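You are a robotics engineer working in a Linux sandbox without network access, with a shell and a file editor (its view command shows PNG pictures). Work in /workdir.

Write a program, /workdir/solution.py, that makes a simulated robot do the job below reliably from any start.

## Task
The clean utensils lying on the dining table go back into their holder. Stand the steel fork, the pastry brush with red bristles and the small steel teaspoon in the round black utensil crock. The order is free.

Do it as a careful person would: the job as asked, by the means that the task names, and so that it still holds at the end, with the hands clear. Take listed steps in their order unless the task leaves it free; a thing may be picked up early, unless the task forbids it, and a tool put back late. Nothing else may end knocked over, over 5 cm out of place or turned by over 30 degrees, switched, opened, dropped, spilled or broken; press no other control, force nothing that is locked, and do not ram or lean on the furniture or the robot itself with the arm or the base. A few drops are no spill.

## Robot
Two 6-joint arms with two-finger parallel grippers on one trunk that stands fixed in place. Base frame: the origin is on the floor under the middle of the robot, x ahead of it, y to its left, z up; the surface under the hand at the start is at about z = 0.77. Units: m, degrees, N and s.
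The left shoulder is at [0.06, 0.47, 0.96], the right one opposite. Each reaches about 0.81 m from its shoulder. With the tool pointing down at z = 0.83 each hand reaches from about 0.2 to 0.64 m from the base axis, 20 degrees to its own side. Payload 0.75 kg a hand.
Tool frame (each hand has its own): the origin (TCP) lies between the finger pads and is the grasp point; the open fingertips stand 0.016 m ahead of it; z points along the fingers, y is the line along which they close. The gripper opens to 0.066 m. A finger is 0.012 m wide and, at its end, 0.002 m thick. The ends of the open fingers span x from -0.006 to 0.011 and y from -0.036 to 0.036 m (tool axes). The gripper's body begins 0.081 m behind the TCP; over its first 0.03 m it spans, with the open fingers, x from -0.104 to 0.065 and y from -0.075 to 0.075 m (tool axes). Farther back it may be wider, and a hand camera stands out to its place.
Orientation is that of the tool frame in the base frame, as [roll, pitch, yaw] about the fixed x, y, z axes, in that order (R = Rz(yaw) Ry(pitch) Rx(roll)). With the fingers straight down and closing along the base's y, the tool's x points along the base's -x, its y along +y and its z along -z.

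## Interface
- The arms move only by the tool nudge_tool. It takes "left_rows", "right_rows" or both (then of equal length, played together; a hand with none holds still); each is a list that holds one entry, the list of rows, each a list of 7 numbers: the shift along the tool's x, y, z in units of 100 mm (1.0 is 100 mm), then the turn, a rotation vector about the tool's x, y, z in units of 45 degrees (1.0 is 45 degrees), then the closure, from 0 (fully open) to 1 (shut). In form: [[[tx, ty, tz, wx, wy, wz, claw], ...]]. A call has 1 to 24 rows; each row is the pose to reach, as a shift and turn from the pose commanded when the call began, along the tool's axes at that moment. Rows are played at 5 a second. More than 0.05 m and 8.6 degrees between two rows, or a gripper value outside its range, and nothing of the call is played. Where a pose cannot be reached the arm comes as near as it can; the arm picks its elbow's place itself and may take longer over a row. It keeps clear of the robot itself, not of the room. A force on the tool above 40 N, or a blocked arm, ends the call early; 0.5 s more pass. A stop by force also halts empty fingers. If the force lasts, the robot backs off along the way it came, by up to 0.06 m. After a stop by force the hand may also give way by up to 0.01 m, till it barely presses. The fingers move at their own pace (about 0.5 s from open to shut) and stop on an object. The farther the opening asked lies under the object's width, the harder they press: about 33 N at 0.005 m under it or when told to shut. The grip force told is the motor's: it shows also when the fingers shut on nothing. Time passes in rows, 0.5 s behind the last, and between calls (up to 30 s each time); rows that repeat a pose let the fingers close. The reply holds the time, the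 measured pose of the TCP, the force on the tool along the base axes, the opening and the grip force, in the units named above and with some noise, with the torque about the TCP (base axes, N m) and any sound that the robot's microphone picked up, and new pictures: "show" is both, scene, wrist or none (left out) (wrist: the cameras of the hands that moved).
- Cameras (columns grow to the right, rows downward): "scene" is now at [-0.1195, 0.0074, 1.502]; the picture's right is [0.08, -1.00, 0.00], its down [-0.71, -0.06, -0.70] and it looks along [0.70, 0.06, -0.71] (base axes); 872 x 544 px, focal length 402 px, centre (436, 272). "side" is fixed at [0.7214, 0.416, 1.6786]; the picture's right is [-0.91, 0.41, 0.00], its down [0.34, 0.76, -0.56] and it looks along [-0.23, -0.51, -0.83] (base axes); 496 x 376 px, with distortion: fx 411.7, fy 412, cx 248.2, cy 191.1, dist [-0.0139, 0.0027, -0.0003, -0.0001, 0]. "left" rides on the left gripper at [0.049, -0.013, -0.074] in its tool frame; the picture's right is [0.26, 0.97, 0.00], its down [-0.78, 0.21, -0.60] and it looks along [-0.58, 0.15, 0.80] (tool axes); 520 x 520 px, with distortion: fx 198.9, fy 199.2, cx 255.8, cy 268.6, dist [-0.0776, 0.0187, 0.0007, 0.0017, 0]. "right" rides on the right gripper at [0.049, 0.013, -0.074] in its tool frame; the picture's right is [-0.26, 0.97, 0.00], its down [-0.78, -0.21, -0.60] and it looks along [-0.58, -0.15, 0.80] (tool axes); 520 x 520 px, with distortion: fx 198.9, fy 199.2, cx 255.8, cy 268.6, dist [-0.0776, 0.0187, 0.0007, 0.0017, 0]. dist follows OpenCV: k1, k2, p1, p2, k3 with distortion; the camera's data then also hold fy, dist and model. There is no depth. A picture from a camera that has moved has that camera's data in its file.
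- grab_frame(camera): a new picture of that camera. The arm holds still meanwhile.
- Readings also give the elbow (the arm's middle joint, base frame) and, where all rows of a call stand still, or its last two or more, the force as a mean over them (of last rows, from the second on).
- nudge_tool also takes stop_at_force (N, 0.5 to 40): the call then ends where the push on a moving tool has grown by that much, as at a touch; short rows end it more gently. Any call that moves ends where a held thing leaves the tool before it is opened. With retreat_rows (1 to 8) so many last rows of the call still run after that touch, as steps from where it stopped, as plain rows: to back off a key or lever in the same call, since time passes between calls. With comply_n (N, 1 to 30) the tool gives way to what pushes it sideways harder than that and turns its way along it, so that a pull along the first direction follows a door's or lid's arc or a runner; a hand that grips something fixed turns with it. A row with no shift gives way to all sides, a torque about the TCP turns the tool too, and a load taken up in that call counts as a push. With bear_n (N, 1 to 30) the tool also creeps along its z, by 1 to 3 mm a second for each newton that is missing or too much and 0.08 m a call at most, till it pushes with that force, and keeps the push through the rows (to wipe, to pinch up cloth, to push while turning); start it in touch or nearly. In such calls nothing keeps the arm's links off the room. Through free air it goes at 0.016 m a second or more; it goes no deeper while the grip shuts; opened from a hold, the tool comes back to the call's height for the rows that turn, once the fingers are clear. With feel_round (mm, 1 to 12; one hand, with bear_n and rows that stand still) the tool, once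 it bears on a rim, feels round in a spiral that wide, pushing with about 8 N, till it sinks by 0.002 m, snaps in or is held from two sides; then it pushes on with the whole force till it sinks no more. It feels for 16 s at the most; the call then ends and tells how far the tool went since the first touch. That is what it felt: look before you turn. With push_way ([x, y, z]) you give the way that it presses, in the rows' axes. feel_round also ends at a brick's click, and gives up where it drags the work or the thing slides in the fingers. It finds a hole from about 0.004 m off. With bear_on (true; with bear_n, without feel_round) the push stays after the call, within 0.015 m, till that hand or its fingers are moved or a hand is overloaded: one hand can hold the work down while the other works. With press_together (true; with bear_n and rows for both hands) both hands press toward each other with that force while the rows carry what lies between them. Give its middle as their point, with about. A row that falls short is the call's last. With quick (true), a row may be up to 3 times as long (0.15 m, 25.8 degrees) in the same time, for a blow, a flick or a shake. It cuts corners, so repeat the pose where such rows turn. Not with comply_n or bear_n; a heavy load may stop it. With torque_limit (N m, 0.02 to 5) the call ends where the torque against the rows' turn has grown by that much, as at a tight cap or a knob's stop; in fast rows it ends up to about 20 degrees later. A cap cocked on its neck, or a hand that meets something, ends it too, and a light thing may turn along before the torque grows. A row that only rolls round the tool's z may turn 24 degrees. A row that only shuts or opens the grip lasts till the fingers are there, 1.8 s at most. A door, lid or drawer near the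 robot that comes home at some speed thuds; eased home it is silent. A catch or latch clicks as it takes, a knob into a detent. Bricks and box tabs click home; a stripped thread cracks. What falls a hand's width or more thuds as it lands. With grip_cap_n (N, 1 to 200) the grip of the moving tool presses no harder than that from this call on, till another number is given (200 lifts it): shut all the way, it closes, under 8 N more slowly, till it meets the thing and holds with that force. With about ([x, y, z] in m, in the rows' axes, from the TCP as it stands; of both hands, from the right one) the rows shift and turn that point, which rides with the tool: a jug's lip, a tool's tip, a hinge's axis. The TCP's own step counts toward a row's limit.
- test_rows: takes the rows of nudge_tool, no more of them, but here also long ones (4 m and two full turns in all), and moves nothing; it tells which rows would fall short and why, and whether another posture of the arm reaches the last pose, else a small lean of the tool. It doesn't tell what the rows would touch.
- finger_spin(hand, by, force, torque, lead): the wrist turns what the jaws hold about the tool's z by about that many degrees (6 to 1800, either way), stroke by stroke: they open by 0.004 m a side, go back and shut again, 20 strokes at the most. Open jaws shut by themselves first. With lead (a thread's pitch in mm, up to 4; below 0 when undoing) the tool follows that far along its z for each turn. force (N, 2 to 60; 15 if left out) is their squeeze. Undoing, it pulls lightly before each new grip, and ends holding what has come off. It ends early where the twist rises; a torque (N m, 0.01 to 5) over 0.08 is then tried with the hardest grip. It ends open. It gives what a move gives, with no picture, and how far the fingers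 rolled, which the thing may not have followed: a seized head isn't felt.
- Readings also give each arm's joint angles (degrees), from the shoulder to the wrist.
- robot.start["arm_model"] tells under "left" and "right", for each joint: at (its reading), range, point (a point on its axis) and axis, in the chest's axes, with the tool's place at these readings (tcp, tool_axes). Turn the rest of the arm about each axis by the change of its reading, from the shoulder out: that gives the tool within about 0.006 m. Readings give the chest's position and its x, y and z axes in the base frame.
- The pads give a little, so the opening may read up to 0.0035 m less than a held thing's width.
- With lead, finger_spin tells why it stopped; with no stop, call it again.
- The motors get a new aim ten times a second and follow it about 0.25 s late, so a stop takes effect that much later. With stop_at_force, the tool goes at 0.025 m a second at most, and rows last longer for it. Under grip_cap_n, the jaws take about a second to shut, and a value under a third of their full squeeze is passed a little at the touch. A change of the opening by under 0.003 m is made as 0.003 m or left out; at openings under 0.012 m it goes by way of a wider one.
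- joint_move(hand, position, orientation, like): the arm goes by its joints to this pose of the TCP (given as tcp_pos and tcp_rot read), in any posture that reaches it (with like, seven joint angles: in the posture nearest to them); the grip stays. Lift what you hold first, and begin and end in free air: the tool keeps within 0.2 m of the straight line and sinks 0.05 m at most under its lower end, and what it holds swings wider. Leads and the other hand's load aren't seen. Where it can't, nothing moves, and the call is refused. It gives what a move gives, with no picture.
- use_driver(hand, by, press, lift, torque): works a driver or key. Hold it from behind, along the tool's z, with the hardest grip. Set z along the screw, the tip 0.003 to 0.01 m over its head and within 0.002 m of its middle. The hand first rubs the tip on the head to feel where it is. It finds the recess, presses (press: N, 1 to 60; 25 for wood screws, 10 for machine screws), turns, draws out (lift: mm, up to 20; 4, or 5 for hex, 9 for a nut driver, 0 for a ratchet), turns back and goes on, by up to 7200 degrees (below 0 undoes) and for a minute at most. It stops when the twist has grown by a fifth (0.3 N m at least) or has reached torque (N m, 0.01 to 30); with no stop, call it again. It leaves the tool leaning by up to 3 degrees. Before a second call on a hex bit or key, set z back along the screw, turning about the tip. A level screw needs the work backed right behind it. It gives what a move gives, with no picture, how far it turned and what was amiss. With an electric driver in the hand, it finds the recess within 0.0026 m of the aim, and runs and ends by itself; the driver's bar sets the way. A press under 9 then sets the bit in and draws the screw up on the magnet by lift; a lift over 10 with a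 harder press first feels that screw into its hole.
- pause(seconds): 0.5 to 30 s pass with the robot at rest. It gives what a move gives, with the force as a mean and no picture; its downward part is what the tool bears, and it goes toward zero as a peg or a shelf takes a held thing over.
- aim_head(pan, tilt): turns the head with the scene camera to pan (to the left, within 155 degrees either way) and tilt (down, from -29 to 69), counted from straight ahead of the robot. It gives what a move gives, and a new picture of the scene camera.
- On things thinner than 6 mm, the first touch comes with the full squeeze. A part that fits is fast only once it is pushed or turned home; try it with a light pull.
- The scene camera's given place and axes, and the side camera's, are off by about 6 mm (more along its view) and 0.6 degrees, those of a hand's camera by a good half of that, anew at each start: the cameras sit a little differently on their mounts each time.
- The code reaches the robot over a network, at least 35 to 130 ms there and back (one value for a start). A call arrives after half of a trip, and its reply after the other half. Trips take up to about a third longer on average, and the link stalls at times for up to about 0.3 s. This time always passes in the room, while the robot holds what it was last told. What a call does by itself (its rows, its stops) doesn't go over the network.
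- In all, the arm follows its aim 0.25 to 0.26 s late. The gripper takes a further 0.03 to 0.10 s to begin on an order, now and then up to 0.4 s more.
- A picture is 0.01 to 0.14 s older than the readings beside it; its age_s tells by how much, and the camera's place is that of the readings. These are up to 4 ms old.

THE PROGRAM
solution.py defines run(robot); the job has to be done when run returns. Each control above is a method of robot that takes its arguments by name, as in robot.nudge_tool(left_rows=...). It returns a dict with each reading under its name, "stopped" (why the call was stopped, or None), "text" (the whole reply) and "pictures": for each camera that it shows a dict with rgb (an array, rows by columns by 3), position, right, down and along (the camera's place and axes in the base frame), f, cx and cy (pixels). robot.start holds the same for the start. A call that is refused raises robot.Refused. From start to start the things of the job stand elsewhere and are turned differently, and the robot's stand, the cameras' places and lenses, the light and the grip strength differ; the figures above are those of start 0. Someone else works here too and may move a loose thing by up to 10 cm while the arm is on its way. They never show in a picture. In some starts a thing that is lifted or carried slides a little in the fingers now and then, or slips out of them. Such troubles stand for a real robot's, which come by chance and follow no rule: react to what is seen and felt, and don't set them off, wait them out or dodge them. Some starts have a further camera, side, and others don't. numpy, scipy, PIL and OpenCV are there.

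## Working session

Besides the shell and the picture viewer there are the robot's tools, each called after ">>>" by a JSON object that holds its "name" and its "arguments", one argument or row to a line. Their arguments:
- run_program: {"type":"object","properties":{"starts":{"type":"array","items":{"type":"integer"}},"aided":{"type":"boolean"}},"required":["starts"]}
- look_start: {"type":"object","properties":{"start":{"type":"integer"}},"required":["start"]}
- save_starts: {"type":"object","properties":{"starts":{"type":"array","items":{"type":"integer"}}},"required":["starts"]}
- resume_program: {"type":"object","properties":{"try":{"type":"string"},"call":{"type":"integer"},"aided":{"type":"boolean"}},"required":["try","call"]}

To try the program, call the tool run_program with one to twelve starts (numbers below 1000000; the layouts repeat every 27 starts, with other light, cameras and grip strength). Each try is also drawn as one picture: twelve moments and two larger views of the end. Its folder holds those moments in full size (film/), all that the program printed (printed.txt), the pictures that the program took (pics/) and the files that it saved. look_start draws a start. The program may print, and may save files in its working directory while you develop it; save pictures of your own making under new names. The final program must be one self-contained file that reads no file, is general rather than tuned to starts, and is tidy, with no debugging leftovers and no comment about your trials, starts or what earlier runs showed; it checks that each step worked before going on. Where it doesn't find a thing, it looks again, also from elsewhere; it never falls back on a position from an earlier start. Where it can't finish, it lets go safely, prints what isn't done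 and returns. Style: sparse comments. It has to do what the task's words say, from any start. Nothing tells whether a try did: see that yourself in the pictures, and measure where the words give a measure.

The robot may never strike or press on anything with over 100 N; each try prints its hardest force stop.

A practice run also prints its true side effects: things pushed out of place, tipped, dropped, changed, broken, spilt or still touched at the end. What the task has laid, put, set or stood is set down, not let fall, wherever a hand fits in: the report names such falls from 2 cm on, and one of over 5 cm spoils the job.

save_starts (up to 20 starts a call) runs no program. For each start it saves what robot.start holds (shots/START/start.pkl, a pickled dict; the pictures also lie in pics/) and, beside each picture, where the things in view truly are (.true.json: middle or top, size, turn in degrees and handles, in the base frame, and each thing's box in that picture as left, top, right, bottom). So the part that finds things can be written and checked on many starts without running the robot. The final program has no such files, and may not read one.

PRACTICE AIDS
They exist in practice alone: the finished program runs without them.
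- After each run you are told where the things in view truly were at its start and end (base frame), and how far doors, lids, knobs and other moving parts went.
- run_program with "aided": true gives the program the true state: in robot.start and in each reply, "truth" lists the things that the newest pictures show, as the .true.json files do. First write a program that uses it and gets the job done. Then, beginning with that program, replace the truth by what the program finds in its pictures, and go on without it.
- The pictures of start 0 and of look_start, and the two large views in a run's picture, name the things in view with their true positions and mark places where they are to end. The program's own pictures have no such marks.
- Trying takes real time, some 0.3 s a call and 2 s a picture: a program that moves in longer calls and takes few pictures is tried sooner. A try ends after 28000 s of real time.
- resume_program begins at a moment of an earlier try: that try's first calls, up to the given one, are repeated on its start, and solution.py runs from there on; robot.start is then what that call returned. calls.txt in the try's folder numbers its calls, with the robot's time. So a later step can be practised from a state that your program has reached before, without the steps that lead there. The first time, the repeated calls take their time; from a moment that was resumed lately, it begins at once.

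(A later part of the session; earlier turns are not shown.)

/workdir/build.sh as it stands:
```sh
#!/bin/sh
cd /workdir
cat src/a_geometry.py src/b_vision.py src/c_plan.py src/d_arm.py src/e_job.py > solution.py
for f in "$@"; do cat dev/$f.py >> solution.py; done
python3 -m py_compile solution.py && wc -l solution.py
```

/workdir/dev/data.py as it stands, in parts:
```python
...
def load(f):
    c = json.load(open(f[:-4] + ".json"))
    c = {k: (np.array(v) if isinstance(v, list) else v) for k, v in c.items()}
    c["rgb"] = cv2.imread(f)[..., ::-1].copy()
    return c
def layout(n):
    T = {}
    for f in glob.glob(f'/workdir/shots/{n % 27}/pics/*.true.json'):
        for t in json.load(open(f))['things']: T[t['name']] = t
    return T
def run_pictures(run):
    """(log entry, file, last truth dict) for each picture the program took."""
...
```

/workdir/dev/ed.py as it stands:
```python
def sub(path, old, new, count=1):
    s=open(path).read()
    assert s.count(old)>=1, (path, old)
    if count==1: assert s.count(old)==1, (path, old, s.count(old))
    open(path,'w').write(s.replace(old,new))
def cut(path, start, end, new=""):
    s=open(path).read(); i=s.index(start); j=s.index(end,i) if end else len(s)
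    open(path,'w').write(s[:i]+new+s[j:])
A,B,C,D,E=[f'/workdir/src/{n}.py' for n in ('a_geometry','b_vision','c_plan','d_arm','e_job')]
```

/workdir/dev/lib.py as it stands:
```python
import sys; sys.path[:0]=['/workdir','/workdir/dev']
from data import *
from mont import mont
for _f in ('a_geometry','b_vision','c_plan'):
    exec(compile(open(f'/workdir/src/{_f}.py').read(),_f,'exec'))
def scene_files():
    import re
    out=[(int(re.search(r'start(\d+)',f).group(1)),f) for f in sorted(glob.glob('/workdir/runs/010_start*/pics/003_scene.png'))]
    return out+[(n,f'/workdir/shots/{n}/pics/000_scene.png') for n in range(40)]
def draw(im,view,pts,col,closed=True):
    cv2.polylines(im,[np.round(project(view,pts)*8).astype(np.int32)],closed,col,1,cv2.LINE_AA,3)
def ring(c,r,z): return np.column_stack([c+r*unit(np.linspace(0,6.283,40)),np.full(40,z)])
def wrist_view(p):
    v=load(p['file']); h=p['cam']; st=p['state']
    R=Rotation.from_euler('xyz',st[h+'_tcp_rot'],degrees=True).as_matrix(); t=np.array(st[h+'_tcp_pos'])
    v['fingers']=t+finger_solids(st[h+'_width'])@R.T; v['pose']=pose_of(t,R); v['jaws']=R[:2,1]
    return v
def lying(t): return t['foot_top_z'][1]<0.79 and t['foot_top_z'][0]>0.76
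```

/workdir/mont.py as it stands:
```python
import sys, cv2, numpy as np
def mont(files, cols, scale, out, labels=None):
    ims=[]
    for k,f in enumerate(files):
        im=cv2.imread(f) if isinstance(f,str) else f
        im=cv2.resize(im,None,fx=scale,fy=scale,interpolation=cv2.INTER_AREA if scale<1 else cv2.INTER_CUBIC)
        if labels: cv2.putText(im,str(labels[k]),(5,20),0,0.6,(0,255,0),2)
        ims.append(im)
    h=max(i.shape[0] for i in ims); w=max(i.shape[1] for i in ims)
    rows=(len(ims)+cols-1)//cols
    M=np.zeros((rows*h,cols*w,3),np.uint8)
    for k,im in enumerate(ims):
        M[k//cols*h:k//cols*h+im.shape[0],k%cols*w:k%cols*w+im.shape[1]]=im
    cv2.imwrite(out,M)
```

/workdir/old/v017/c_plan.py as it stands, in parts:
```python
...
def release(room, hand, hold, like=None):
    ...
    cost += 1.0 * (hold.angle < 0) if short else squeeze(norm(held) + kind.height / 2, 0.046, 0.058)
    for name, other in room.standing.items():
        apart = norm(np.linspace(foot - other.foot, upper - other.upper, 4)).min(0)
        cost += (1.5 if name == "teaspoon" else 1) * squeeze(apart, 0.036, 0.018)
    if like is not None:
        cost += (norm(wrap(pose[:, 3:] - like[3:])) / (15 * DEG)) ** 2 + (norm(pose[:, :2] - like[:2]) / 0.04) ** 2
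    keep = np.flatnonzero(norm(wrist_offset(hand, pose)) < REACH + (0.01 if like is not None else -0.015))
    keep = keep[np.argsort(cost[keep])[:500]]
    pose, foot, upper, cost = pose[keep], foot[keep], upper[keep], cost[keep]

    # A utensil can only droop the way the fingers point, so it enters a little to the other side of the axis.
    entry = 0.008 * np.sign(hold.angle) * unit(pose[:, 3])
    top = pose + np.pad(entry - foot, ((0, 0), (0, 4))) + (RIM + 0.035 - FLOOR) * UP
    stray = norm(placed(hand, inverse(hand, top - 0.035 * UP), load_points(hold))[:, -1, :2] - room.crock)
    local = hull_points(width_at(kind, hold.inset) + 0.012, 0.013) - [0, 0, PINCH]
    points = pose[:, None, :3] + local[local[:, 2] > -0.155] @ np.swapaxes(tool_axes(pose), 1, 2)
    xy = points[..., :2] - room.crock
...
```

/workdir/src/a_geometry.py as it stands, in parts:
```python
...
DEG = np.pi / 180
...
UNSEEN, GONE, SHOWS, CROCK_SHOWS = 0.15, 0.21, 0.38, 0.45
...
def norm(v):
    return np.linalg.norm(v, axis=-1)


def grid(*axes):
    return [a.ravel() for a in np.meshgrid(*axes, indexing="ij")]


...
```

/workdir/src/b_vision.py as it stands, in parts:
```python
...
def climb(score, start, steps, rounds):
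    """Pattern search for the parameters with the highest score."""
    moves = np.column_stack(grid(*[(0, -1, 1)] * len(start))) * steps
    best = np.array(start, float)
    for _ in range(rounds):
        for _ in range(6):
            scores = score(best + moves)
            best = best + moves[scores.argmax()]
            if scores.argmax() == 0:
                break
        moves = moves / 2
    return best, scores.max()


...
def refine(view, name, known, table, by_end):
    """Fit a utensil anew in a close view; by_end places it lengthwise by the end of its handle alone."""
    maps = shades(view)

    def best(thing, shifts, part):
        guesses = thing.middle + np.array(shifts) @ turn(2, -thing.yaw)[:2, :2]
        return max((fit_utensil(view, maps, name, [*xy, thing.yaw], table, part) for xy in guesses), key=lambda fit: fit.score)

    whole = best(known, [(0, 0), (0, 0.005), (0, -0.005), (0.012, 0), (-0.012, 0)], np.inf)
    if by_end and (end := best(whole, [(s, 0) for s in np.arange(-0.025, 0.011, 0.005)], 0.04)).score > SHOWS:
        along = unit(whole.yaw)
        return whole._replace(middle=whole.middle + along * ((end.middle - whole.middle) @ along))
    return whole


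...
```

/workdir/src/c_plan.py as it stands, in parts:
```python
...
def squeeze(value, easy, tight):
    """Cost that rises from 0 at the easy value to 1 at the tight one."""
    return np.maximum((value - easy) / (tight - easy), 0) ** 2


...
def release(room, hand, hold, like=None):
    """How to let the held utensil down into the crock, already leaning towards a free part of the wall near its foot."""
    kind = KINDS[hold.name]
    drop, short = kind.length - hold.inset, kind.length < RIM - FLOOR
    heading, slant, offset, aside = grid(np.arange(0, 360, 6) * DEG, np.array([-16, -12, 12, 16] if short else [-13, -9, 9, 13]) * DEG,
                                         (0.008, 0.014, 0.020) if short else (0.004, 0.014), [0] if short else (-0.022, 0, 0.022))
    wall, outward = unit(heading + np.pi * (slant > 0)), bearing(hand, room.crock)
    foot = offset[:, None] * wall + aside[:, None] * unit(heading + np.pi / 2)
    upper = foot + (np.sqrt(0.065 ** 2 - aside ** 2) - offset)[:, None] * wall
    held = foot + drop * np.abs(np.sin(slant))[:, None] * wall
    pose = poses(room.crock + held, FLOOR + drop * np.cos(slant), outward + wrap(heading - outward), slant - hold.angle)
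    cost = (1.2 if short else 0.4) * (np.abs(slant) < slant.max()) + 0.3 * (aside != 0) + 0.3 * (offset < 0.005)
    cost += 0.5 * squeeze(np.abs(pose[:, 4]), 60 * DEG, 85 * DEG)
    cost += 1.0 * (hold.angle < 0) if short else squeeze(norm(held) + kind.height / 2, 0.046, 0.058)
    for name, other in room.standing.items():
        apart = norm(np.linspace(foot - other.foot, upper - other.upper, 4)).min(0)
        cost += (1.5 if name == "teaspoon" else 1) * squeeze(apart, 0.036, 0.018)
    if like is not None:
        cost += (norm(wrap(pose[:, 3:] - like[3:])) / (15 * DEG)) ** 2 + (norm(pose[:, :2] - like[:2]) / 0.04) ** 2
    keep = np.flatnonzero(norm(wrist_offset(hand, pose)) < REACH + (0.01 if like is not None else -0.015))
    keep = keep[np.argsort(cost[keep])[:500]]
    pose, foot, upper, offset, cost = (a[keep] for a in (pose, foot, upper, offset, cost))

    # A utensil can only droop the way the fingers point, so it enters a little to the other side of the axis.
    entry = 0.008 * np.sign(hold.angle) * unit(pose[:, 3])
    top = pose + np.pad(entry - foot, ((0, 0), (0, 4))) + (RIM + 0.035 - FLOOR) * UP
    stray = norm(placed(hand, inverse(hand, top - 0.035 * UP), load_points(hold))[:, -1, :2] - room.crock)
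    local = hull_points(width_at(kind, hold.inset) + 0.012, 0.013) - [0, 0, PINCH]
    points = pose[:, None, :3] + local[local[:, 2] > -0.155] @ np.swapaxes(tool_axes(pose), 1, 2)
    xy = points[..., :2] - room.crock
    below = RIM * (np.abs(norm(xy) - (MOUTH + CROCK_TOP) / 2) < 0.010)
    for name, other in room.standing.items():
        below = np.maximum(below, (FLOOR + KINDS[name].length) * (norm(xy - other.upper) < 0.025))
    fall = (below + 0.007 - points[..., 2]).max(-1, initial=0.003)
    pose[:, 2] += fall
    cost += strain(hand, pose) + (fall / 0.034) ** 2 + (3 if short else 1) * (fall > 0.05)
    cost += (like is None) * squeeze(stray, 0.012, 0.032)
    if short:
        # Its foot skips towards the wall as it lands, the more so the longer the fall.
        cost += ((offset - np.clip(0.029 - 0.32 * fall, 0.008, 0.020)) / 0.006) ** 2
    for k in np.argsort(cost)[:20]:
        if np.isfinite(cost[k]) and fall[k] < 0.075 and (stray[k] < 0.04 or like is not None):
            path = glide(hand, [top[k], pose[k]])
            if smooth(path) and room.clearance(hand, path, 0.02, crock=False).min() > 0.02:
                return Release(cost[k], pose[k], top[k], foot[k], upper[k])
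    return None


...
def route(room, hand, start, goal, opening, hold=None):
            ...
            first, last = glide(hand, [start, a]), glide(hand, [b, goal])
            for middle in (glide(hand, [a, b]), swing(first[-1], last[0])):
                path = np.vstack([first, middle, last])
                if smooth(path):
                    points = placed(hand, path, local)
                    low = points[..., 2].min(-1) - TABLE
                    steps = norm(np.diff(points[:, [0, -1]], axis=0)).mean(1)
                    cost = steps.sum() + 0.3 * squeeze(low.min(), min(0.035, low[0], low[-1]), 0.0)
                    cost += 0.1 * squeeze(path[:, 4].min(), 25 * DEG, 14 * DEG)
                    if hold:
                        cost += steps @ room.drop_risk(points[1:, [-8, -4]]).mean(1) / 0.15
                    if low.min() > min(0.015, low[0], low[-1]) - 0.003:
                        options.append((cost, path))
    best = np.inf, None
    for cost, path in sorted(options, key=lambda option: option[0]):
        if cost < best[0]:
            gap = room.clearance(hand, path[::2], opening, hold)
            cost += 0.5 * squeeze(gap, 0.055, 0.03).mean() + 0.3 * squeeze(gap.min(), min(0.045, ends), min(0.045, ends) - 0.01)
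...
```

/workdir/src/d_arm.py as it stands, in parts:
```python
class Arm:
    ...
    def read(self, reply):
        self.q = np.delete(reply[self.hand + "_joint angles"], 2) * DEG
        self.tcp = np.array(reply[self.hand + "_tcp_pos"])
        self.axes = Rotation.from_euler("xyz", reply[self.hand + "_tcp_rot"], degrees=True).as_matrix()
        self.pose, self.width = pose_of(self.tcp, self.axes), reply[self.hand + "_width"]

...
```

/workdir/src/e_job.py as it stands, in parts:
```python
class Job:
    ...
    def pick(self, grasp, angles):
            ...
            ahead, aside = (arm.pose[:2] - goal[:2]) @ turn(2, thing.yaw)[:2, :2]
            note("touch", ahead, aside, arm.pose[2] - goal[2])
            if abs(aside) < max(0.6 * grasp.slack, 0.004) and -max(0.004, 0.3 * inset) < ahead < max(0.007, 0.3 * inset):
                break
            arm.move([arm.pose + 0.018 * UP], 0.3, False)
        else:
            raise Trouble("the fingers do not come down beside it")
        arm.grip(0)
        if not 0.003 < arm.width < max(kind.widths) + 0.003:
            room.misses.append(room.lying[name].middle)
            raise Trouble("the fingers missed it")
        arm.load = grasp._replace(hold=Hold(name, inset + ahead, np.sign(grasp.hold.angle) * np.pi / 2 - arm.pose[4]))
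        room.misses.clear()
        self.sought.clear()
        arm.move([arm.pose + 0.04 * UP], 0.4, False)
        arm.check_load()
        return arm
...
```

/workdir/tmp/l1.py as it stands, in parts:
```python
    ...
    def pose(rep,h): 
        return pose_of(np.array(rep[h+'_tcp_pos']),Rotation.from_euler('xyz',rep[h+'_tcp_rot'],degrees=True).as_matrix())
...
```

```bash
cd /workdir; cat dev/tr.sh; grep -n "# plan\|# refit\|# touch\|# closely\|# sight\|pick>grip\|survey aim" runs/030_start275/trace.txt | cut -d: -f2- | cut -c1-170 | sed -n '22,75p'
```

```text
#!/bin/sh
# usage: tr.sh run from to
awk -v a=$2 -v b=$3 '/^[0-9]/{n=$1} n>=a&&n<=b' /workdir/runs/$1/trace.txt | sed -e 's/grab_frame {.camera.: .\(.\)[a-z]*.}/pic-\1/; s/aim_head {[^}]*}//; s/; the commanded pose.*//; s/ *[0-9.]*s$//; s/(the readings.*//; s/rows /r/; s/^\([0-9]*\) \(stand\|relay\|survey\)>\(pick>\)\?/\1 /' | awk '/^ /{printf " miss%s", substr($0,14); next} {printf "\n%s", $0} END{print ""}' | sed -e 's/deg.*//; s/  */ /g' | cut -c1-210
# refit l c5.8 [0.5948 0.0916 0.7747 h-178 t-30] fo in147.0 b120 op63 sl11
# closely (0.639 0.121 y-148 s0.51)
# refit l c5.7 [0.5935 0.0911 0.7747 h-178 t-30] fo in147.0 b120 op63 sl11
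# closely (0.639 0.121 y-148 s0.47)
# touch -0.0004 -0.0009 -0.0016
69 advance>relay>pick>grip l t153 rows 3 [0.5922 0.0900 0.7733] h-178 t-30.2 l0.1 F15 w0.0259 g32   3.0s
75 survey aim_head {'pan': 0, 'tilt': 47} te [0.585, -0.153, 0.837] y-51 z[0.774, 0.899]; fo [0.656, 0.086, 0.772] y175 z[0.77, 0.775] 3.4s
# plan 5.3593 l c1.9 [0.6046 0.0876 0.7747 h165 t-30] fo in119.0 b120 op34 sl12 right None
# sight (0.653 0.091 y179 s0.54)
# refit l c3.2 [0.5994 0.0916 0.7747 h169 t-30] fo in147.0 b120 op49 sl12
# closely (0.652 0.091 y179 s0.58)
# refit l c3.2 [0.5982 0.0916 0.7747 h169 t-30] fo in147.0 b120 op49 sl12
# closely (0.651 0.090 y178 s0.55)
# touch -0.0014 0.0010 -0.0029
88 advance>relay>pick>grip l t194 rows 3 [0.5960 0.0861 0.7719] h168 t-30.6 l0.2 F7 w0.0259 g33   2.9s
94 survey aim_head {'pan': 0, 'tilt': 47} te [0.585, -0.153, 0.837] y-51 z[0.774, 0.899]; fo [0.656, 0.069, 0.772] y163 z[0.77, 0.775] 3.7s
# plan 5.8583 l c1.8 [0.6067 0.0771 0.7751 h-18 t35] fo in119.0 b-125 op30 sl12 right None
# sight (0.649 0.068 y166 s0.57)
# refit l c2.4 [0.6238 0.0734 0.7751 h-24 t35] fo in119.0 b-125 op34 sl12
# closely (0.643 0.068 y166 s0.53)
# refit l c2.1 [0.6174 0.0740 0.7751 h-24 t35] fo in119.0 b-125 op34 sl12
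# closely (0.625 0.073 y165 s0.39)
# touch -0.0181 0.0013 0.0040
104 advance>relay>pick>grip l t228 rows 3 [0.6166 0.0723 0.7792] h-24 t35.7 l-0.2 F14 w0.0000 g26   2.8s
109 survey aim_head {'pan': 0, 'tilt': 47} te [0.585, -0.153, 0.837] y-51 z[0.774, 0.899]; fo [0.661, 0.083, 0.772] y162 z[0.77, 0.775] 3.9s
# plan 6.0954 l c2.4 [0.6113 0.0900 0.7747 h-39 t30] fo in119.0 b-120 op39 sl12 right None
# sight (0.650 0.083 y165 s0.55)
# refit l c3.1 [0.6245 0.0887 0.7747 h-35 t30] fo in119.0 b-120 op39 sl12
# closely (0.646 0.083 y165 s0.51)
# refit l c2.8 [0.6208 0.0887 0.7747 h-35 t30] fo in119.0 b-120 op39 sl12
# closely (0.648 0.082 y165 s0.45)
# touch -0.0012 0.0027 -0.0014
121 advance>relay>pick>grip l t260 rows 3 [0.6208 0.0824 0.7744] h-36 t30.7 l-0.3 F13 w0.0184 g33   2.6s
133 survey aim_head {'pan': 0, 'tilt': 47} te [0.585, -0.153, 0.837] y-51 z[0.774, 0.899]; fo [0.499, 0.045, 0.772] y76 z[0.77, 0.775] 3.0s
# plan 1.0534 r c1.1 [0.4645 -0.0182 0.7735 h76 t15] fo in20.0 b75 op35 sl12 None None
# sight (0.499 0.052 y77 s0.46)
# refit r c1.1 [0.4835 -0.0128 0.7739 h77 t20] fo in20.0 b70 op35 sl12
# closely (0.498 0.051 y77 s0.39)
# refit r c1.2 [0.4823 -0.0145 0.7739 h77 t20] fo in20.0 b70 op35 sl12
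# closely (0.496 0.049 y77 s0.36)
# touch 0.0027 -0.0018 0.0017
145 advance>stand>pick>grip r t308 rows 3 [0.4847 -0.0159 0.7753] h76 t20.1 l-0.3 F12 w0.0108 g32   3.1s
164 survey aim_head {'pan': 0, 'tilt': 47} te [0.585, -0.153, 0.837] y-51 z[0.774, 0.899]; pa [0.434, 0.228, 0.776] y75 z[0.77, 0.781]; fo [0.611, -0.235, 0.861] y143 z[0
# plan 3.6646 l c0.0 [0.4170 0.2148 0.7739 h-105 t-20] pa in90.0 b-70 op41 sl11 right None
# sight (0.438 0.241 y78 s0.57)
# refit l c0.0 [0.4356 0.2310 0.7739 h-102 t-20] pa in90.0 b-70 op41 sl11
# closely (0.436 0.233 y78 s0.58)
# refit l c0.0 [0.4337 0.2234 0.7739 h-102 t-20] pa in90.0 b-70 op41 sl11
# closely (0.435 0.234 y78 s0.60)
# touch -0.0002 0.0005 0.0014
174 advance>relay>pick>grip l t366 rows 3 [0.4321 0.2247 0.7754] h-101 t-20.1 l0.2 F5 w0.0178 g34   2.9s
184 survey aim_head {'pan': 0, 'tilt': 47} te [0.585, -0.153, 0.837] y-51 z[0.774, 0.899]; pa [0.397, 0.13, 0.776] y70 z[0.77, 0.781]; fo [0.611, -0.235, 0.861] y143 z[0.
# plan 1.3529 r c1.4 [0.3602 0.0681 0.7739 h70 t20] pa in35.0 b70 op41 sl12 None None
# sight (0.400 0.150 y71 s0.51)
```

```bash
cd /workdir && python3 -c "
exec(open('dev/lib.py').read())
T=layout(5)
for k in T: print(k,T[k].get('size'))
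"; grep -h "pick>grip" runs/030*/trace.txt | grep -o "w0.0[0-9]*" | sort | uniq -c | awk '{printf "%s:%s ",$2,$1}'; echo; grep -n "# plan\|# refit\|# touch\|# closely\|# sight\|pick>grip" runs/030_start280/trace.txt | cut -d: -f2- | cut -c1-130 | grep -A12 "# plan.* pa " | head -40; grep -h "force" runs/030_start283/trace.txt | cut -c1-150
```

```text
teaspoon [0.13, 0.02, 0.005]
utensil crock [0.15, 0.15, 0.17]
pastry brush [0.206, 0.036, 0.011]
fork [0.18, 0.027, 0.005]
w0.0000:1 w0.0107:5 w0.0108:14 w0.0109:12 w0.0110:5 w0.0111:3 w0.0112:1 w0.0157:1 w0.0161:1 w0.0163:1 w0.0164:1 w0.0165:3 w0.0166:3 w0.0168:3 w0.0170:2 w0.0171:1 w0.0172:1 w0.0178:1 w0.0184:1 w0.0224:1 w0.0231:1 w0.0235:1 w0.0259:2 w0.0363:1 w0.0375:1 w0.0379:1 
# plan 2.6915 r c2.7 [0.5358 0.0254 0.7751 h60 t35] pa in35.0 b55 op43 sl12 None None
# sight (0.564 0.093 y66 s0.43)
# refit r c3.6 [0.5373 0.0333 0.7751 h60 t35] pa in35.0 b55 op44 sl12
# closely (0.556 0.078 y65 s0.34)
# refit r c3.5 [0.5296 0.0189 0.7751 h59 t35] pa in35.0 b55 op44 sl12
# closely (0.560 0.090 y66 s0.36)
# touch -0.0137 -0.0025 0.0009
# closely (0.555 0.078 y66 s0.37)
# touch 0.0152 0.0012 0.0008
# closely (0.560 0.090 y66 s0.36)
# touch -0.0138 -0.0025 0.0011
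# plan 3.4250 r c3.4 [0.5360 0.0261 0.7751 h-120 t-35] pa in35.0 b-55 op43 sl12 None None
# sight (0.559 0.072 y66 s0.54)
# refit r c3.5 [0.5323 0.0127 0.7751 h-120 t-35] pa in35.0 b-55 op44 sl12
# closely (0.557 0.073 y66 s0.50)
# refit r c3.5 [0.5310 0.0136 0.7751 h-120 t-35] pa in35.0 b-55 op44 sl12
# closely (0.557 0.073 y66 s0.48)
# touch 0.0009 -0.0031 -0.0027
124 advance>stand>pick>grip r t254 rows 3 [0.5355 0.0109 0.7719] h-121 t-35.1 l0.5 F8 w0.0166 g32   3.2s
135 advance>relay>lay_down>travel l t297 rows 23 [0.5587 0.0845 0.9527] h-163 t-27.9 l3.6 F20 w0.0379 g20 stopped in row 16 (left hand): the force on 
137 advance>relay>lay_down>travel l t301 rows 20 [0.5525 0.0916 0.9415] h-136 t-17.2 l13.7 F4 w0.0379 g20 stopped in row 11 (left hand): the force on 
139 advance>relay>lay_down>travel l t305 rows 22 [0.5475 0.0970 0.9312] h-107 t-4.6 l16.1 F11 w0.0379 g20 stopped in row 11 (left hand): the force on 
141 advance>relay>lay_down>travel l t308 rows 19 [0.5431 0.1011 0.9248] h-78 t6.1 l10.6 F10 w0.0377 g20 stopped in row 11 (left hand): the force on th
143 advance>relay>lay_down>travel l t312 rows 22 [0.5365 0.1051 0.9226] h-48 t9.8 l0.3 F31 w0.0377 g20 stopped in row 11 (left hand): the force on the
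```

```bash
cd /workdir && cat > tmp/cr.py <<'F'
exec(open('/workdir/dev/lib.py').read())
for r in sys.argv[1:]:
    L=pickle.load(open('runs/'+r+'/log.pkl','rb')); c0=None
    for e in L:
        T=e['reply'].get('truth') or []; T=T['things'] if isinstance(T,dict) else T; T={t['name']:t for t in T}
        if 'utensil crock' in T:
            c=np.array(T['utensil crock']['centre'])
            if c0 is not None and norm(c-c0[0])>0.0015: print(r,c0[1],'->',e['n'],e['where'],np.round((c-c0[0])*1e3),e['todo'])
            c0=c,e['n']
F
python3 tmp/cr.py 030_start296 030_start277; python3 tmp/h1.py te 'runs/030*';  python3 dev/land.py te 'runs/030*' | cut -c1-110; python3 dev/land.py pa 'runs/030*' | cut -c1-110; python3 dev/land.py fo 'runs/030*' | cut -c1-110
```

```text
030_start296 51 -> 52 advance>stand>move [ 5. -3.  2.] ['teaspoon', 'fork', 'pastry brush']
030_start296 53 -> 54 advance>stand>settle>move [ 0.  3. -2.] ['teaspoon', 'fork', 'pastry brush']
030_start296 54 -> 55 advance>stand>settle>move [ 0. -3.  0.] ['teaspoon', 'fork', 'pastry brush']
030_start296 55 -> 56 advance>stand>move [-2. -5.  0.] ['teaspoon', 'fork', 'pastry brush']
030_start296 57 -> 58 advance>stand>let_go>grip [ 2. -1.  0.] ['teaspoon', 'fork', 'pastry brush']
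030_start277 192 -> 193 advance>stand>let_go>grip [ 0. -2.  0.] ['pastry brush']
030_start271 r b  65 t -50 slant 16 true  13   1 | off 14 true  32  -6 | upper 50 true  62  -4 061_right.png
030_start273 r b  60 t -44 slant 16 true  15   3 | off 14 true  23  -0 | upper 50 true  56   6 059_right.png
030_start274 r b  54 t -39 slant 16 true  14   0 | off 20 true  27   1 | upper 55 true  58   2 064_right.png
030_start275 r b  55 t -39 slant 16 true  18  -0 | off 20 true  19   0 | upper 56 true  59  -0 066_right.png
030_start277 r b  55 t -39 slant 16 true  10  -1 | off 20 true  34   1 | upper 56 true  57  -1 095_right.png
030_start280 r b  55 t -39 slant 16 true  16  -1 | off 20 true  20  -1 | upper 56 true  56  -2 058_right.png
030_start283 r b  55 t -39 slant 16 true  19  -5 | off 20 true  19   4 | upper 56 true  62  -7 073_right.png
030_start284 r b  54 t -38 slant 16 true  15  -1 | off 20 true  19  -3 | upper 56 true  52  -5 075_right.png
030_start285 r b  55 t -39 slant 16 true  16   2 | off 20 true  21  -6 | upper 56 true  56  -2 059_right.png
030_start289 r b  54 t -38 slant 16 true  10   1 | off 20 true  38  -2 | upper 56 true  60   0 061_right.png
030_start295 r b  55 t -39 slant 16 true  19   3 | off 20 true  23  -7 | upper 56 true  65  -2 059_right.png
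030_start296 r b  55 t -39 slant 16 true  17   1 | off 20 true  25   2 | upper 56 true  63   3 071_right.png
030_start271 b  65 fall 49 lean 13 foot [32 -7] upper r62 -> lean  0 dfoot [3 3] upper [35 -5] end  0 ance>sta
030_start273 b  60 fall 28 lean 15 foot [22 -4] upper r56 -> lean 19 dfoot [ 7 -1] upper [57 26] end 19 ance>s
030_start274 b  54 fall 27 lean 14 foot [27  0] upper r58 -> lean 12 dfoot [ 8 -5] upper [62 -9] end 12 ance>s
030_start275 b  55 fall 37 lean 18 foot [19  1] upper r59 -> lean 18 dfoot [9 3] upper [52 35] end 18 ance>sta
030_start277 b  55 fall 31 lean 10 foot [34  4] upper r57 -> lean 14 dfoot [4 3] upper [51 36] end 13 ance>sta
030_start280 b  55 fall 35 lean 16 foot [20  1] upper r56 -> lean 10 dfoot [11  1] upper [53  6] end 11 ance>s
030_start283 b  55 fall 30 lean 20 foot [17  9] upper r62 -> lean 17 dfoot [3 2] upper [57 24] end 17 ance>sta
030_start284 b  54 fall 30 lean 15 foot [19 -2] upper r53 -> lean 17 dfoot [6 0] upper [ 61 -15] end 17 ance>s
030_start285 b  55 fall 31 lean 16 foot [20 -8] upper r56 -> lean 15 dfoot [ 5 -5] upper [ 55 -27] end 15 ance
030_start289 b  54 fall 35 lean 10 foot [37 -5] upper r60 -> lean 11 dfoot [  9 -10] upper [ 47 -40] end 11 an
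030_start295 b  55 fall 32 lean 19 foot [ 21 -10] upper r65 -> lean 16 dfoot [ 8 -5] upper [64 -8] end 16 ance
030_start296 b  55 fall 28 lean 17 foot [25  1] upper r63 -> lean 17 dfoot [0 0] upper [63 -1] end 17 ance>sta
030_start271 b  75 fall 22 lean  9 foot [ 15 -10] upper r48 -> lean  9 dfoot [-1  0] upper [46 -8] end 16 adva
030_start273 b  70 fall 12 lean 12 foot [ 4 17] upper r50 -> lean 13 dfoot [-1 -1] upper [50 17] end 20 advanc
030_start274 b  70 fall 16 lean 12 foot [-3 20] upper r45 -> lean 13 dfoot [1 0] upper [45 20] end 20 advance>
030_start275 b  70 fall  6 lean  9 foot [  6 -10] upper r40 -> lean 19 dfoot [-2  1] upper [ 70 -23] end 19 an
030_start277 b -65 fall  4 lean 13 foot [  3 -31] upper r58 -> lean 15 dfoot [ 1 -1] upper [ 58 -37] end 15 an
030_start280 b -55 fall  5 lean  9 foot [ 10 -31] upper r52 -> lean 10 dfoot [0 0] upper [ 45 -37] end 12 ance
030_start283 b  70 fall 15 lean 11 foot [13 -8] upper r53 -> lean 12 dfoot [0 0] upper [57 -8] end 16 advance>
030_start284 b  75 fall  4 lean 10 foot [ 4 20] upper r44 -> lean 17 dfoot [1 1] upper [65 22] end 17 ance>sta
030_start285 b  80 fall  4 lean  7 foot [ 14 -19] upper r44 -> lean 15 dfoot [0 1] upper [ 67 -15] end 15 ance
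030_start289 b  65 fall  5 lean  9 foot [11 27] upper r52 -> lean 14 dfoot [3 0] upper [64 33] end 14 ance>sta
030_start271 b  69 fall  5 lean 13 foot [ 5 18] upper r49 -> lean 18 dfoot [1 1] upper [62 15] end 18 ance>sta
030_start273 b  69 fall 19 lean  5 foot [ 25 -29] upper r50 -> lean  9 dfoot [ 0 -2] upper [ 49 -45] end  9 an
030_start274 b -80 fall 30 lean  7 foot [15  3] upper r37 -> lean 16 dfoot [3 7] upper [68  7] end 16 ance>sta
030_start275 b  70 fall 10 lean 10 foot [ 10 -22] upper r47 -> lean 15 dfoot [2 0] upper [ 59 -23] end 12 ance
030_start277 b -65 fall  8 lean  3 foot [41  1] upper r50 -> lean  8 dfoot [1 0] upper [67  0] end  7 ance>sta
030_start280 b -65 fall 14 lean 12 foot [16  5] upper r54 -> lean 15 dfoot [2 1] upper [63 19] end 15 ance>sta
030_start283 b  75 fall 46 lean  7 foot [ 3 47] upper r53 -> lean  7 dfoot [-2 -5] upper [ 6 64] end  7 ance>s
030_start285 b  80 fall 13 lean  5 foot [15 21] upper r38 -> lean 14 dfoot [1 3] upper [59 31] end 14 ance>sta
030_start289 b  70 fall 10 lean 12 foot [11  6] upper r49 -> lean 17 dfoot [1 1] upper [64 11] end 17 ance>sta
030_start295 b  70 fall 31 lean  8 foot [  6 -11] upper r33 -> lean 17 dfoot [11  5] upper [58 27] end 17 ance
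030_start296 b  75 fall 20 lean 14 foot [-11  19] upper r38 -> lean 21 dfoot [2 3] upper [55 33] end 17 ance>s
```

```bash
cd /workdir && dev/tr.sh 030_start296 46 60; dev/tr.sh 030_start283 126 146; python3 - <<'F'
exec(open('/workdir/dev/lib.py').read())
P=run_pictures('runs/030_start296')
ims=[cv2.imread(p['file']) for p in P if 48<=p['n']<=58 and p['cam']!='scene']
print([(p['n'],p['truth'].get('utensil crock',{}).get('centre')) for p in P if 44<=p['n']<=58])
cv2.imwrite('tmp/m.png',np.hstack(ims))
F
```

```text
46 advance>stand>travel r t99 r17 [0.5267 -0.1731 1.0650] h102 t-30.0 l-28.5 F7 w0.0109 g24
47 advance>stand>travel r t103 r17 [0.5497 -0.2579 1.0876] h126 t-38.6 l-1.1 F8 w0.0109 g24 miss [ 0.1 -2.4 6.1] 
48 advance>stand>crock_moved pic-s te [0.543, -0.254, 1.036] y124 z[0.974, 1.099]
# crock [ 0.552 -0.2255] 0.6771
49 advance>stand>move r t106 r12 [0.5719 -0.2562 0.9834] h126 t-38.6 l0.6 F26 w0.0109 g24 miss [-2. 0.1 -1.4] 
50 advance>stand>look pic-r te [0.565, -0.255, 0.933] y130 z[0.87, 0.996]
# rim None
51 advance>stand>crock_moved pic-s te [0.565, -0.255, 0.933] y130 z[0.87, 0.996]
# crock [ 0.5515 -0.225 ] 0.6170
52 advance>stand>move r t109 r9 [0.5793 -0.2651 0.9417] h126 t-38.9 l0.2 F9 w0.0109 g24 miss [-1.9 1.3 0.4] 
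53 advance>stand>look pic-r te [0.573, -0.264, 0.892] y128 z[0.829, 0.955]
# rim [ 0.559 -0.2145 0.933 ]
# release c1.7 [0.5880 -0.2544 0.9203 h126 t-39] foot[ 12. -16.] head[ 38. -53.] te in19.2 b55
54 advance>stand>settle>move r t111 r5 [0.5879 -0.2513 0.9382] h126 t-38.7 l-0.2 F25 w0.0109 g24 miss [-0.1 3. 2.9] 
55 advance>stand>settle>move r t113 r5 [0.5866 -0.2531 0.9320] h126 t-38.3 l0.3 F26 w0.0109 g24 miss [-1.4 1.2 -3.3] 
56 advance>stand>move r t116 r11 [0.5863 -0.2555 0.9139] h126 t-38.6 l0.2 F8 w0.0109 g24 miss [-1.7 -1.1 -0.5] 
57 advance>stand>debug_look>look pic-r te [0.58, -0.254, 0.865] y128 z[0.802, 0.928]
58 advance>stand>let_go>grip r t117 r3 [0.5868 -0.2565 0.9120] h126 t-38.7 l0.2 F7 w0.0218 g0
59 advance>stand>move r t120 r13 [0.5887 -0.2585 1.0112] h126 t-38.8 l-0.0 F29 w0.0218 g0 miss [ 1.9 -2. -0.8] 
60 clear_hands>travel r t124 r15 [0.4332 -0.3555 1.0637] h64 t-20.0 l0.2 F22 w0.0218 g0

126 advance>relay>pick>look_closely>look pic-l te [0.632, -0.284, 0.837] y148 z[0.774, 0.9]; pa [0.648, 0.107, 0.776] y-161 z[0.77, 0.781]; fo [0.553, -0.231, 0.864] y-50 z[0.774, 0.953]
# closely (0.645 0.100 y-161 s0.55)
# refit l c4.1 [0.5672 0.0726 0.7747 h-171 t-30] pa in189.0 b120 op65 sl11
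127 advance>relay>pick>settle>move l t284 r3 [0.5668 0.0733 0.7926] h-170 t-29.8 l0.0 F31 w0.0660 g0 miss [-0.4 0.8 -0.2] 
128 advance>relay>pick>touch_down>move l t286 r5 [0.5669 0.0733 0.7785] h-171 t-30.0 l0.0 F5 w0.0660 g0 miss [-0.2 0.7 0.7] 
129 advance>relay>pick>touch_down l t287 r3 [0.5669 0.0734 0.7764] h-171 t-30.1 l0.1 F10 w0.0660 g0
130 advance>relay>pick>touch_down l t288 r3 [0.5670 0.0732 0.7762] h-171 t-30.3 l-0.1 F35 w0.0660 g0
131 advance>relay>pick>touch_down l t289 r2 [0.5669 0.0734 0.7762] h-171 t-30.3 l-0.3 F7 w0.0660 g0
132 advance>relay>pick>look_closely>look pic-l te [0.632, -0.284, 0.837] y148 z[0.774, 0.9]; pa [0.648, 0.107, 0.776] y-161 z[0.77, 0.781]; fo [0.553, -0.231, 0.864] y-50 z[0.774, 0.953]
# closely (0.642 0.099 y-161 s0.51)
# touch -0.0039 -0.0013 0.0015
133 advance>relay>pick>grip l t291 r3 [0.5666 0.0737 0.7761] h-171 t-30.3 l-0.3 F10 w0.0379 g20
134 advance>relay>pick>move l t293 r8 [0.5651 0.0743 0.8127] h-171 t-30.0 l-0.5 F9 w0.0379 g20 miss [-1.5 0.6 -3.4] 
135 advance>relay>lay_down>travel l t297 r23 [0.5587 0.0845 0.9527] h-163 t-27.9 l3.6 F20 w0.0379 g20 stopped in row 16 (left hand): the force on the tool passed its limit at 40 N 
136 advance>relay>lay_down>travel>hop l t298 r0 [0.5560 0.0859 0.9495] h-154 t-24.6 l8.1 F8 w0.0379 g20
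137 advance>relay>lay_down>travel l t301 r20 [0.5525 0.0916 0.9415] h-136 t-17.2 l13.7 F4 w0.0379 g20 stopped in row 11 (left hand): the force on the tool passed its limit at 40 N 
138 advance>relay>lay_down>travel>hop l t302 r0 [0.5508 0.0921 0.9383] h-126 t-12.9 l15.7 F17 w0.0379 g19
139 advance>relay>lay_down>travel l t305 r22 [0.5475 0.0970 0.9312] h-107 t-4.6 l16.1 F11 w0.0379 g20 stopped in row 11 (left hand): the force on the tool passed its limit at 40 N 
140 advance>relay>lay_down>travel>hop l t306 r0 [0.5456 0.0969 0.9296] h-96 t0.0 l15.1 F31 w0.0379 g19
141 advance>relay>lay_down>travel l t308 r19 [0.5431 0.1011 0.9248] h-78 t6.1 l10.6 F10 w0.0377 g20 stopped in row 11 (left hand): the force on the tool passed its limit at 40 N 
142 advance>relay>lay_down>travel>hop l t309 r0 [0.5400 0.1007 0.9240] h-67 t8.3 l7.5 F31 w0.0377 g20
143 advance>relay>lay_down>travel l t312 r22 [0.5365 0.1051 0.9226] h-48 t9.8 l0.3 F31 w0.0377 g20 stopped in row 11 (left hand): the force on the tool passed its limit at 40 N 
144 advance>relay>lay_down>travel>hop l t313 r0 [0.5353 0.1040 0.9225] h-39 t9.8 l-2.9 F36 w0.0377 g19
145 advance>relay>lay_down>travel l t317 r18 [0.5278 0.1054 0.9285] h7 t-2.3 l-15.4 F35 w0.0377 g19
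146 advance>relay>lay_down>travel l t321 r18 [0.5213 0.1033 0.9443] h57 t-23.6 l-8.5 F37 w0.0377 g20
[(48, [0.549, -0.212, 0.855]), (50, [0.549, -0.212, 0.855]), (51, [0.549, -0.212, 0.855]), (53, [0.554, -0.215, 0.857]), (57, [0.552, -0.22, 0.855])]
```

View /workdir/tmp/m.png

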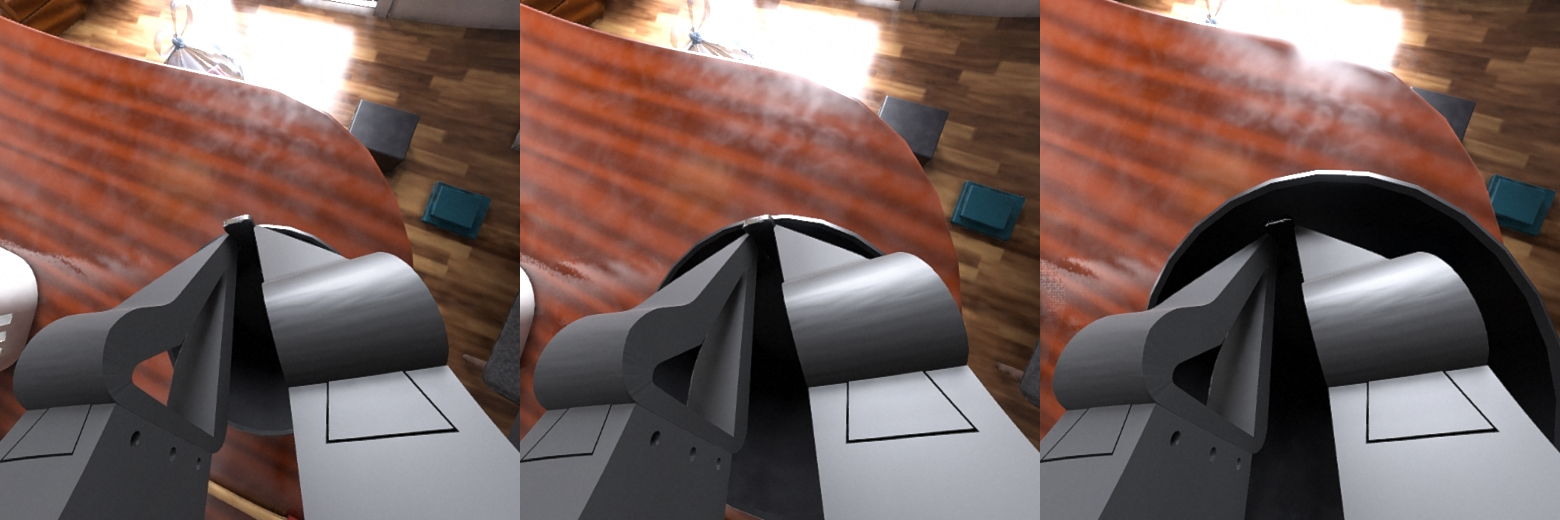

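```bash
cd /workdir && python3 - <<'F'
exec(open('/workdir/dev/ed.py').read())
cut(C,"    heading, slant, offset, aside = grid(","    wall, outward",'''    heading, slant, offset, aside = grid(np.arange(0, 360, 6) * DEG, np.array([-17, -13, 13, 17] if short else [-13, -9, 9, 13]) * DEG,
                                         [0.012] if short else (0.004, 0.014), [0] if short else (-0.022, 0, 0.022))
    # The foot tends to stray the way the fingers point.
    offset = offset - 0.003 * np.sign(slant * hold.angle)
''')
sub(C," + 0.3 * (offset < 0.005)"," + 0.3 * (offset < 0.008)")
sub(C,"pose, foot, upper, offset, cost = (a[keep] for a in (pose, foot, upper, offset, cost))","pose, foot, upper, cost = pose[keep], foot[keep], upper[keep], cost[keep]")
cut(C,"    if short:\n        # Its foot skips","    for k in np.argsort(cost)[:20]")
sub(C,"cost += 0.1 * squeeze(path[:, 4].min(), 25 * DEG, 14 * DEG)","cost += 0.1 * squeeze(path[:, 4].min(), 25 * DEG, 14 * DEG)\n                    cost += 0.006 * np.minimum(squeeze(path[:, 2], 56 * DEG, 46 * DEG), 2).sum()")
sub(B,"0.04)).score > SHOWS:","0.04)).score > SHOWS - 0.09:")
sub(E,"max(kind.widths) + 0.003","max(kind.widths) + 0.008")
sub(D,"for _ in range(6):\n            path = path +","for _ in range(9):\n            path = path +")
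F
./build.sh harness; python3 tmp/p2.py $(seq 0 26) > tmp/p2.out; grep -c "TROUBLE\|NO PLAN" tmp/p2.out; grep "^  te" tmp/p2.out | sed 's/.*rel //' | cut -d' ' -f1-7 | tr '\n' ';'; echo;  grep "^  fo" tmp/p2.out | sed 's/.*rel //' | cut -d' ' -f1,4-6 | tr '\n' ';'
```

```text
1266 solution.py
0
c6.9 wall-155 th-72 lam-17 off15 fall65 reach0.534;c1.9 wall18 th-43 lam17 off9 fall34 reach0.584;c7.2 wall149 th-77 lam-17 off15 fall68 reach0.548;c0.6 wall29 th-38 lam17 off9 fall23 reach0.559;c0.6 wall41 th-38 lam17 off9 fall23 reach0.556;c0.6 wall-45 th-38 lam17 off9 fall23 reach0.555;c2.5 wall-24 th-57 lam13 off9 fall34 reach0.573;c0.6 wall62 th-38 lam17 off9 fall23 reach0.557;c9.8 wall-169 th-87 lam-17 off15 fall74 reach0.579;c2.5 wall-24 th-57 lam13 off9 fall34 reach0.570;c0.5 wall93 th-38 lam17 off9 fall23 reach0.551;c0.5 wall-105 th-38 lam17 off9 fall23 reach0.555;c3.0 wall17 th-47 lam13 off9 fall31 reach0.586;c0.6 wall-63 th-38 lam17 off9 fall23 reach0.551;c0.5 wall-82 th-38 lam17 off9 fall23 reach0.554;c0.5 wall-110 th-38 lam17 off9 fall23 reach0.521;c3.5 wall16 th-62 lam13 off9 fall41 reach0.583;c2.3 wall-23 th-57 lam13 off9 fall34 reach0.561;c1.4 wall-21 th-43 lam17 off9 fall34 reach0.572;c0.5 wall82 th-38 lam17 off9 fall23 reach0.551;c0.6 wall-37 th-38 lam17 off9 fall23 reach0.555;c2.5 wall23 th-57 lam13 off9 fall34 reach0.571;c0.5 wall-99 th-38 lam17 off9 fall23 reach0.550;c2.7 wall-15 th-57 lam13 off9 fall34 reach0.576;c2.9 wall-13 th-57 lam13 off9 fall34 reach0.584;c0.5 wall110 th-38 lam17 off9 fall23 reach0.555;c1.1 wall-76 th-43 lam17 off9 fall34 reach0.550;
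c1.4 lam9 off28 fall19;c1.0 lam13 off22 fall9;c1.4 lam9 off28 fall19;c0.9 lam13 off22 fall9;c2.4 lam9 off28 fall30;c0.9 lam13 off22 fall9;c1.3 lam13 off22 fall19;c0.9 lam13 off22 fall9;c1.4 lam9 off28 fall19;c1.3 lam13 off22 fall19;c0.9 lam13 off22 fall9;c1.4 lam9 off28 fall19;c2.6 lam9 off28 fall30;c1.1 lam13 off22 fall19;c0.8 lam9 off25 fall3;c1.5 lam9 off22 fall17;c1.3 lam-9 off28 fall19;c1.1 lam13 off22 fall9;c0.9 lam13 off22 fall9;c0.9 lam13 off22 fall9;c0.9 lam13 off22 fall9;c1.3 lam13 off22 fall19;c0.9 lam13 off22 fall9;c1.4 lam9 off28 fall19;c1.4 lam9 off28 fall19;c1.1 lam13 off22 fall19;c1.1 lam13 off22 fall19;
```

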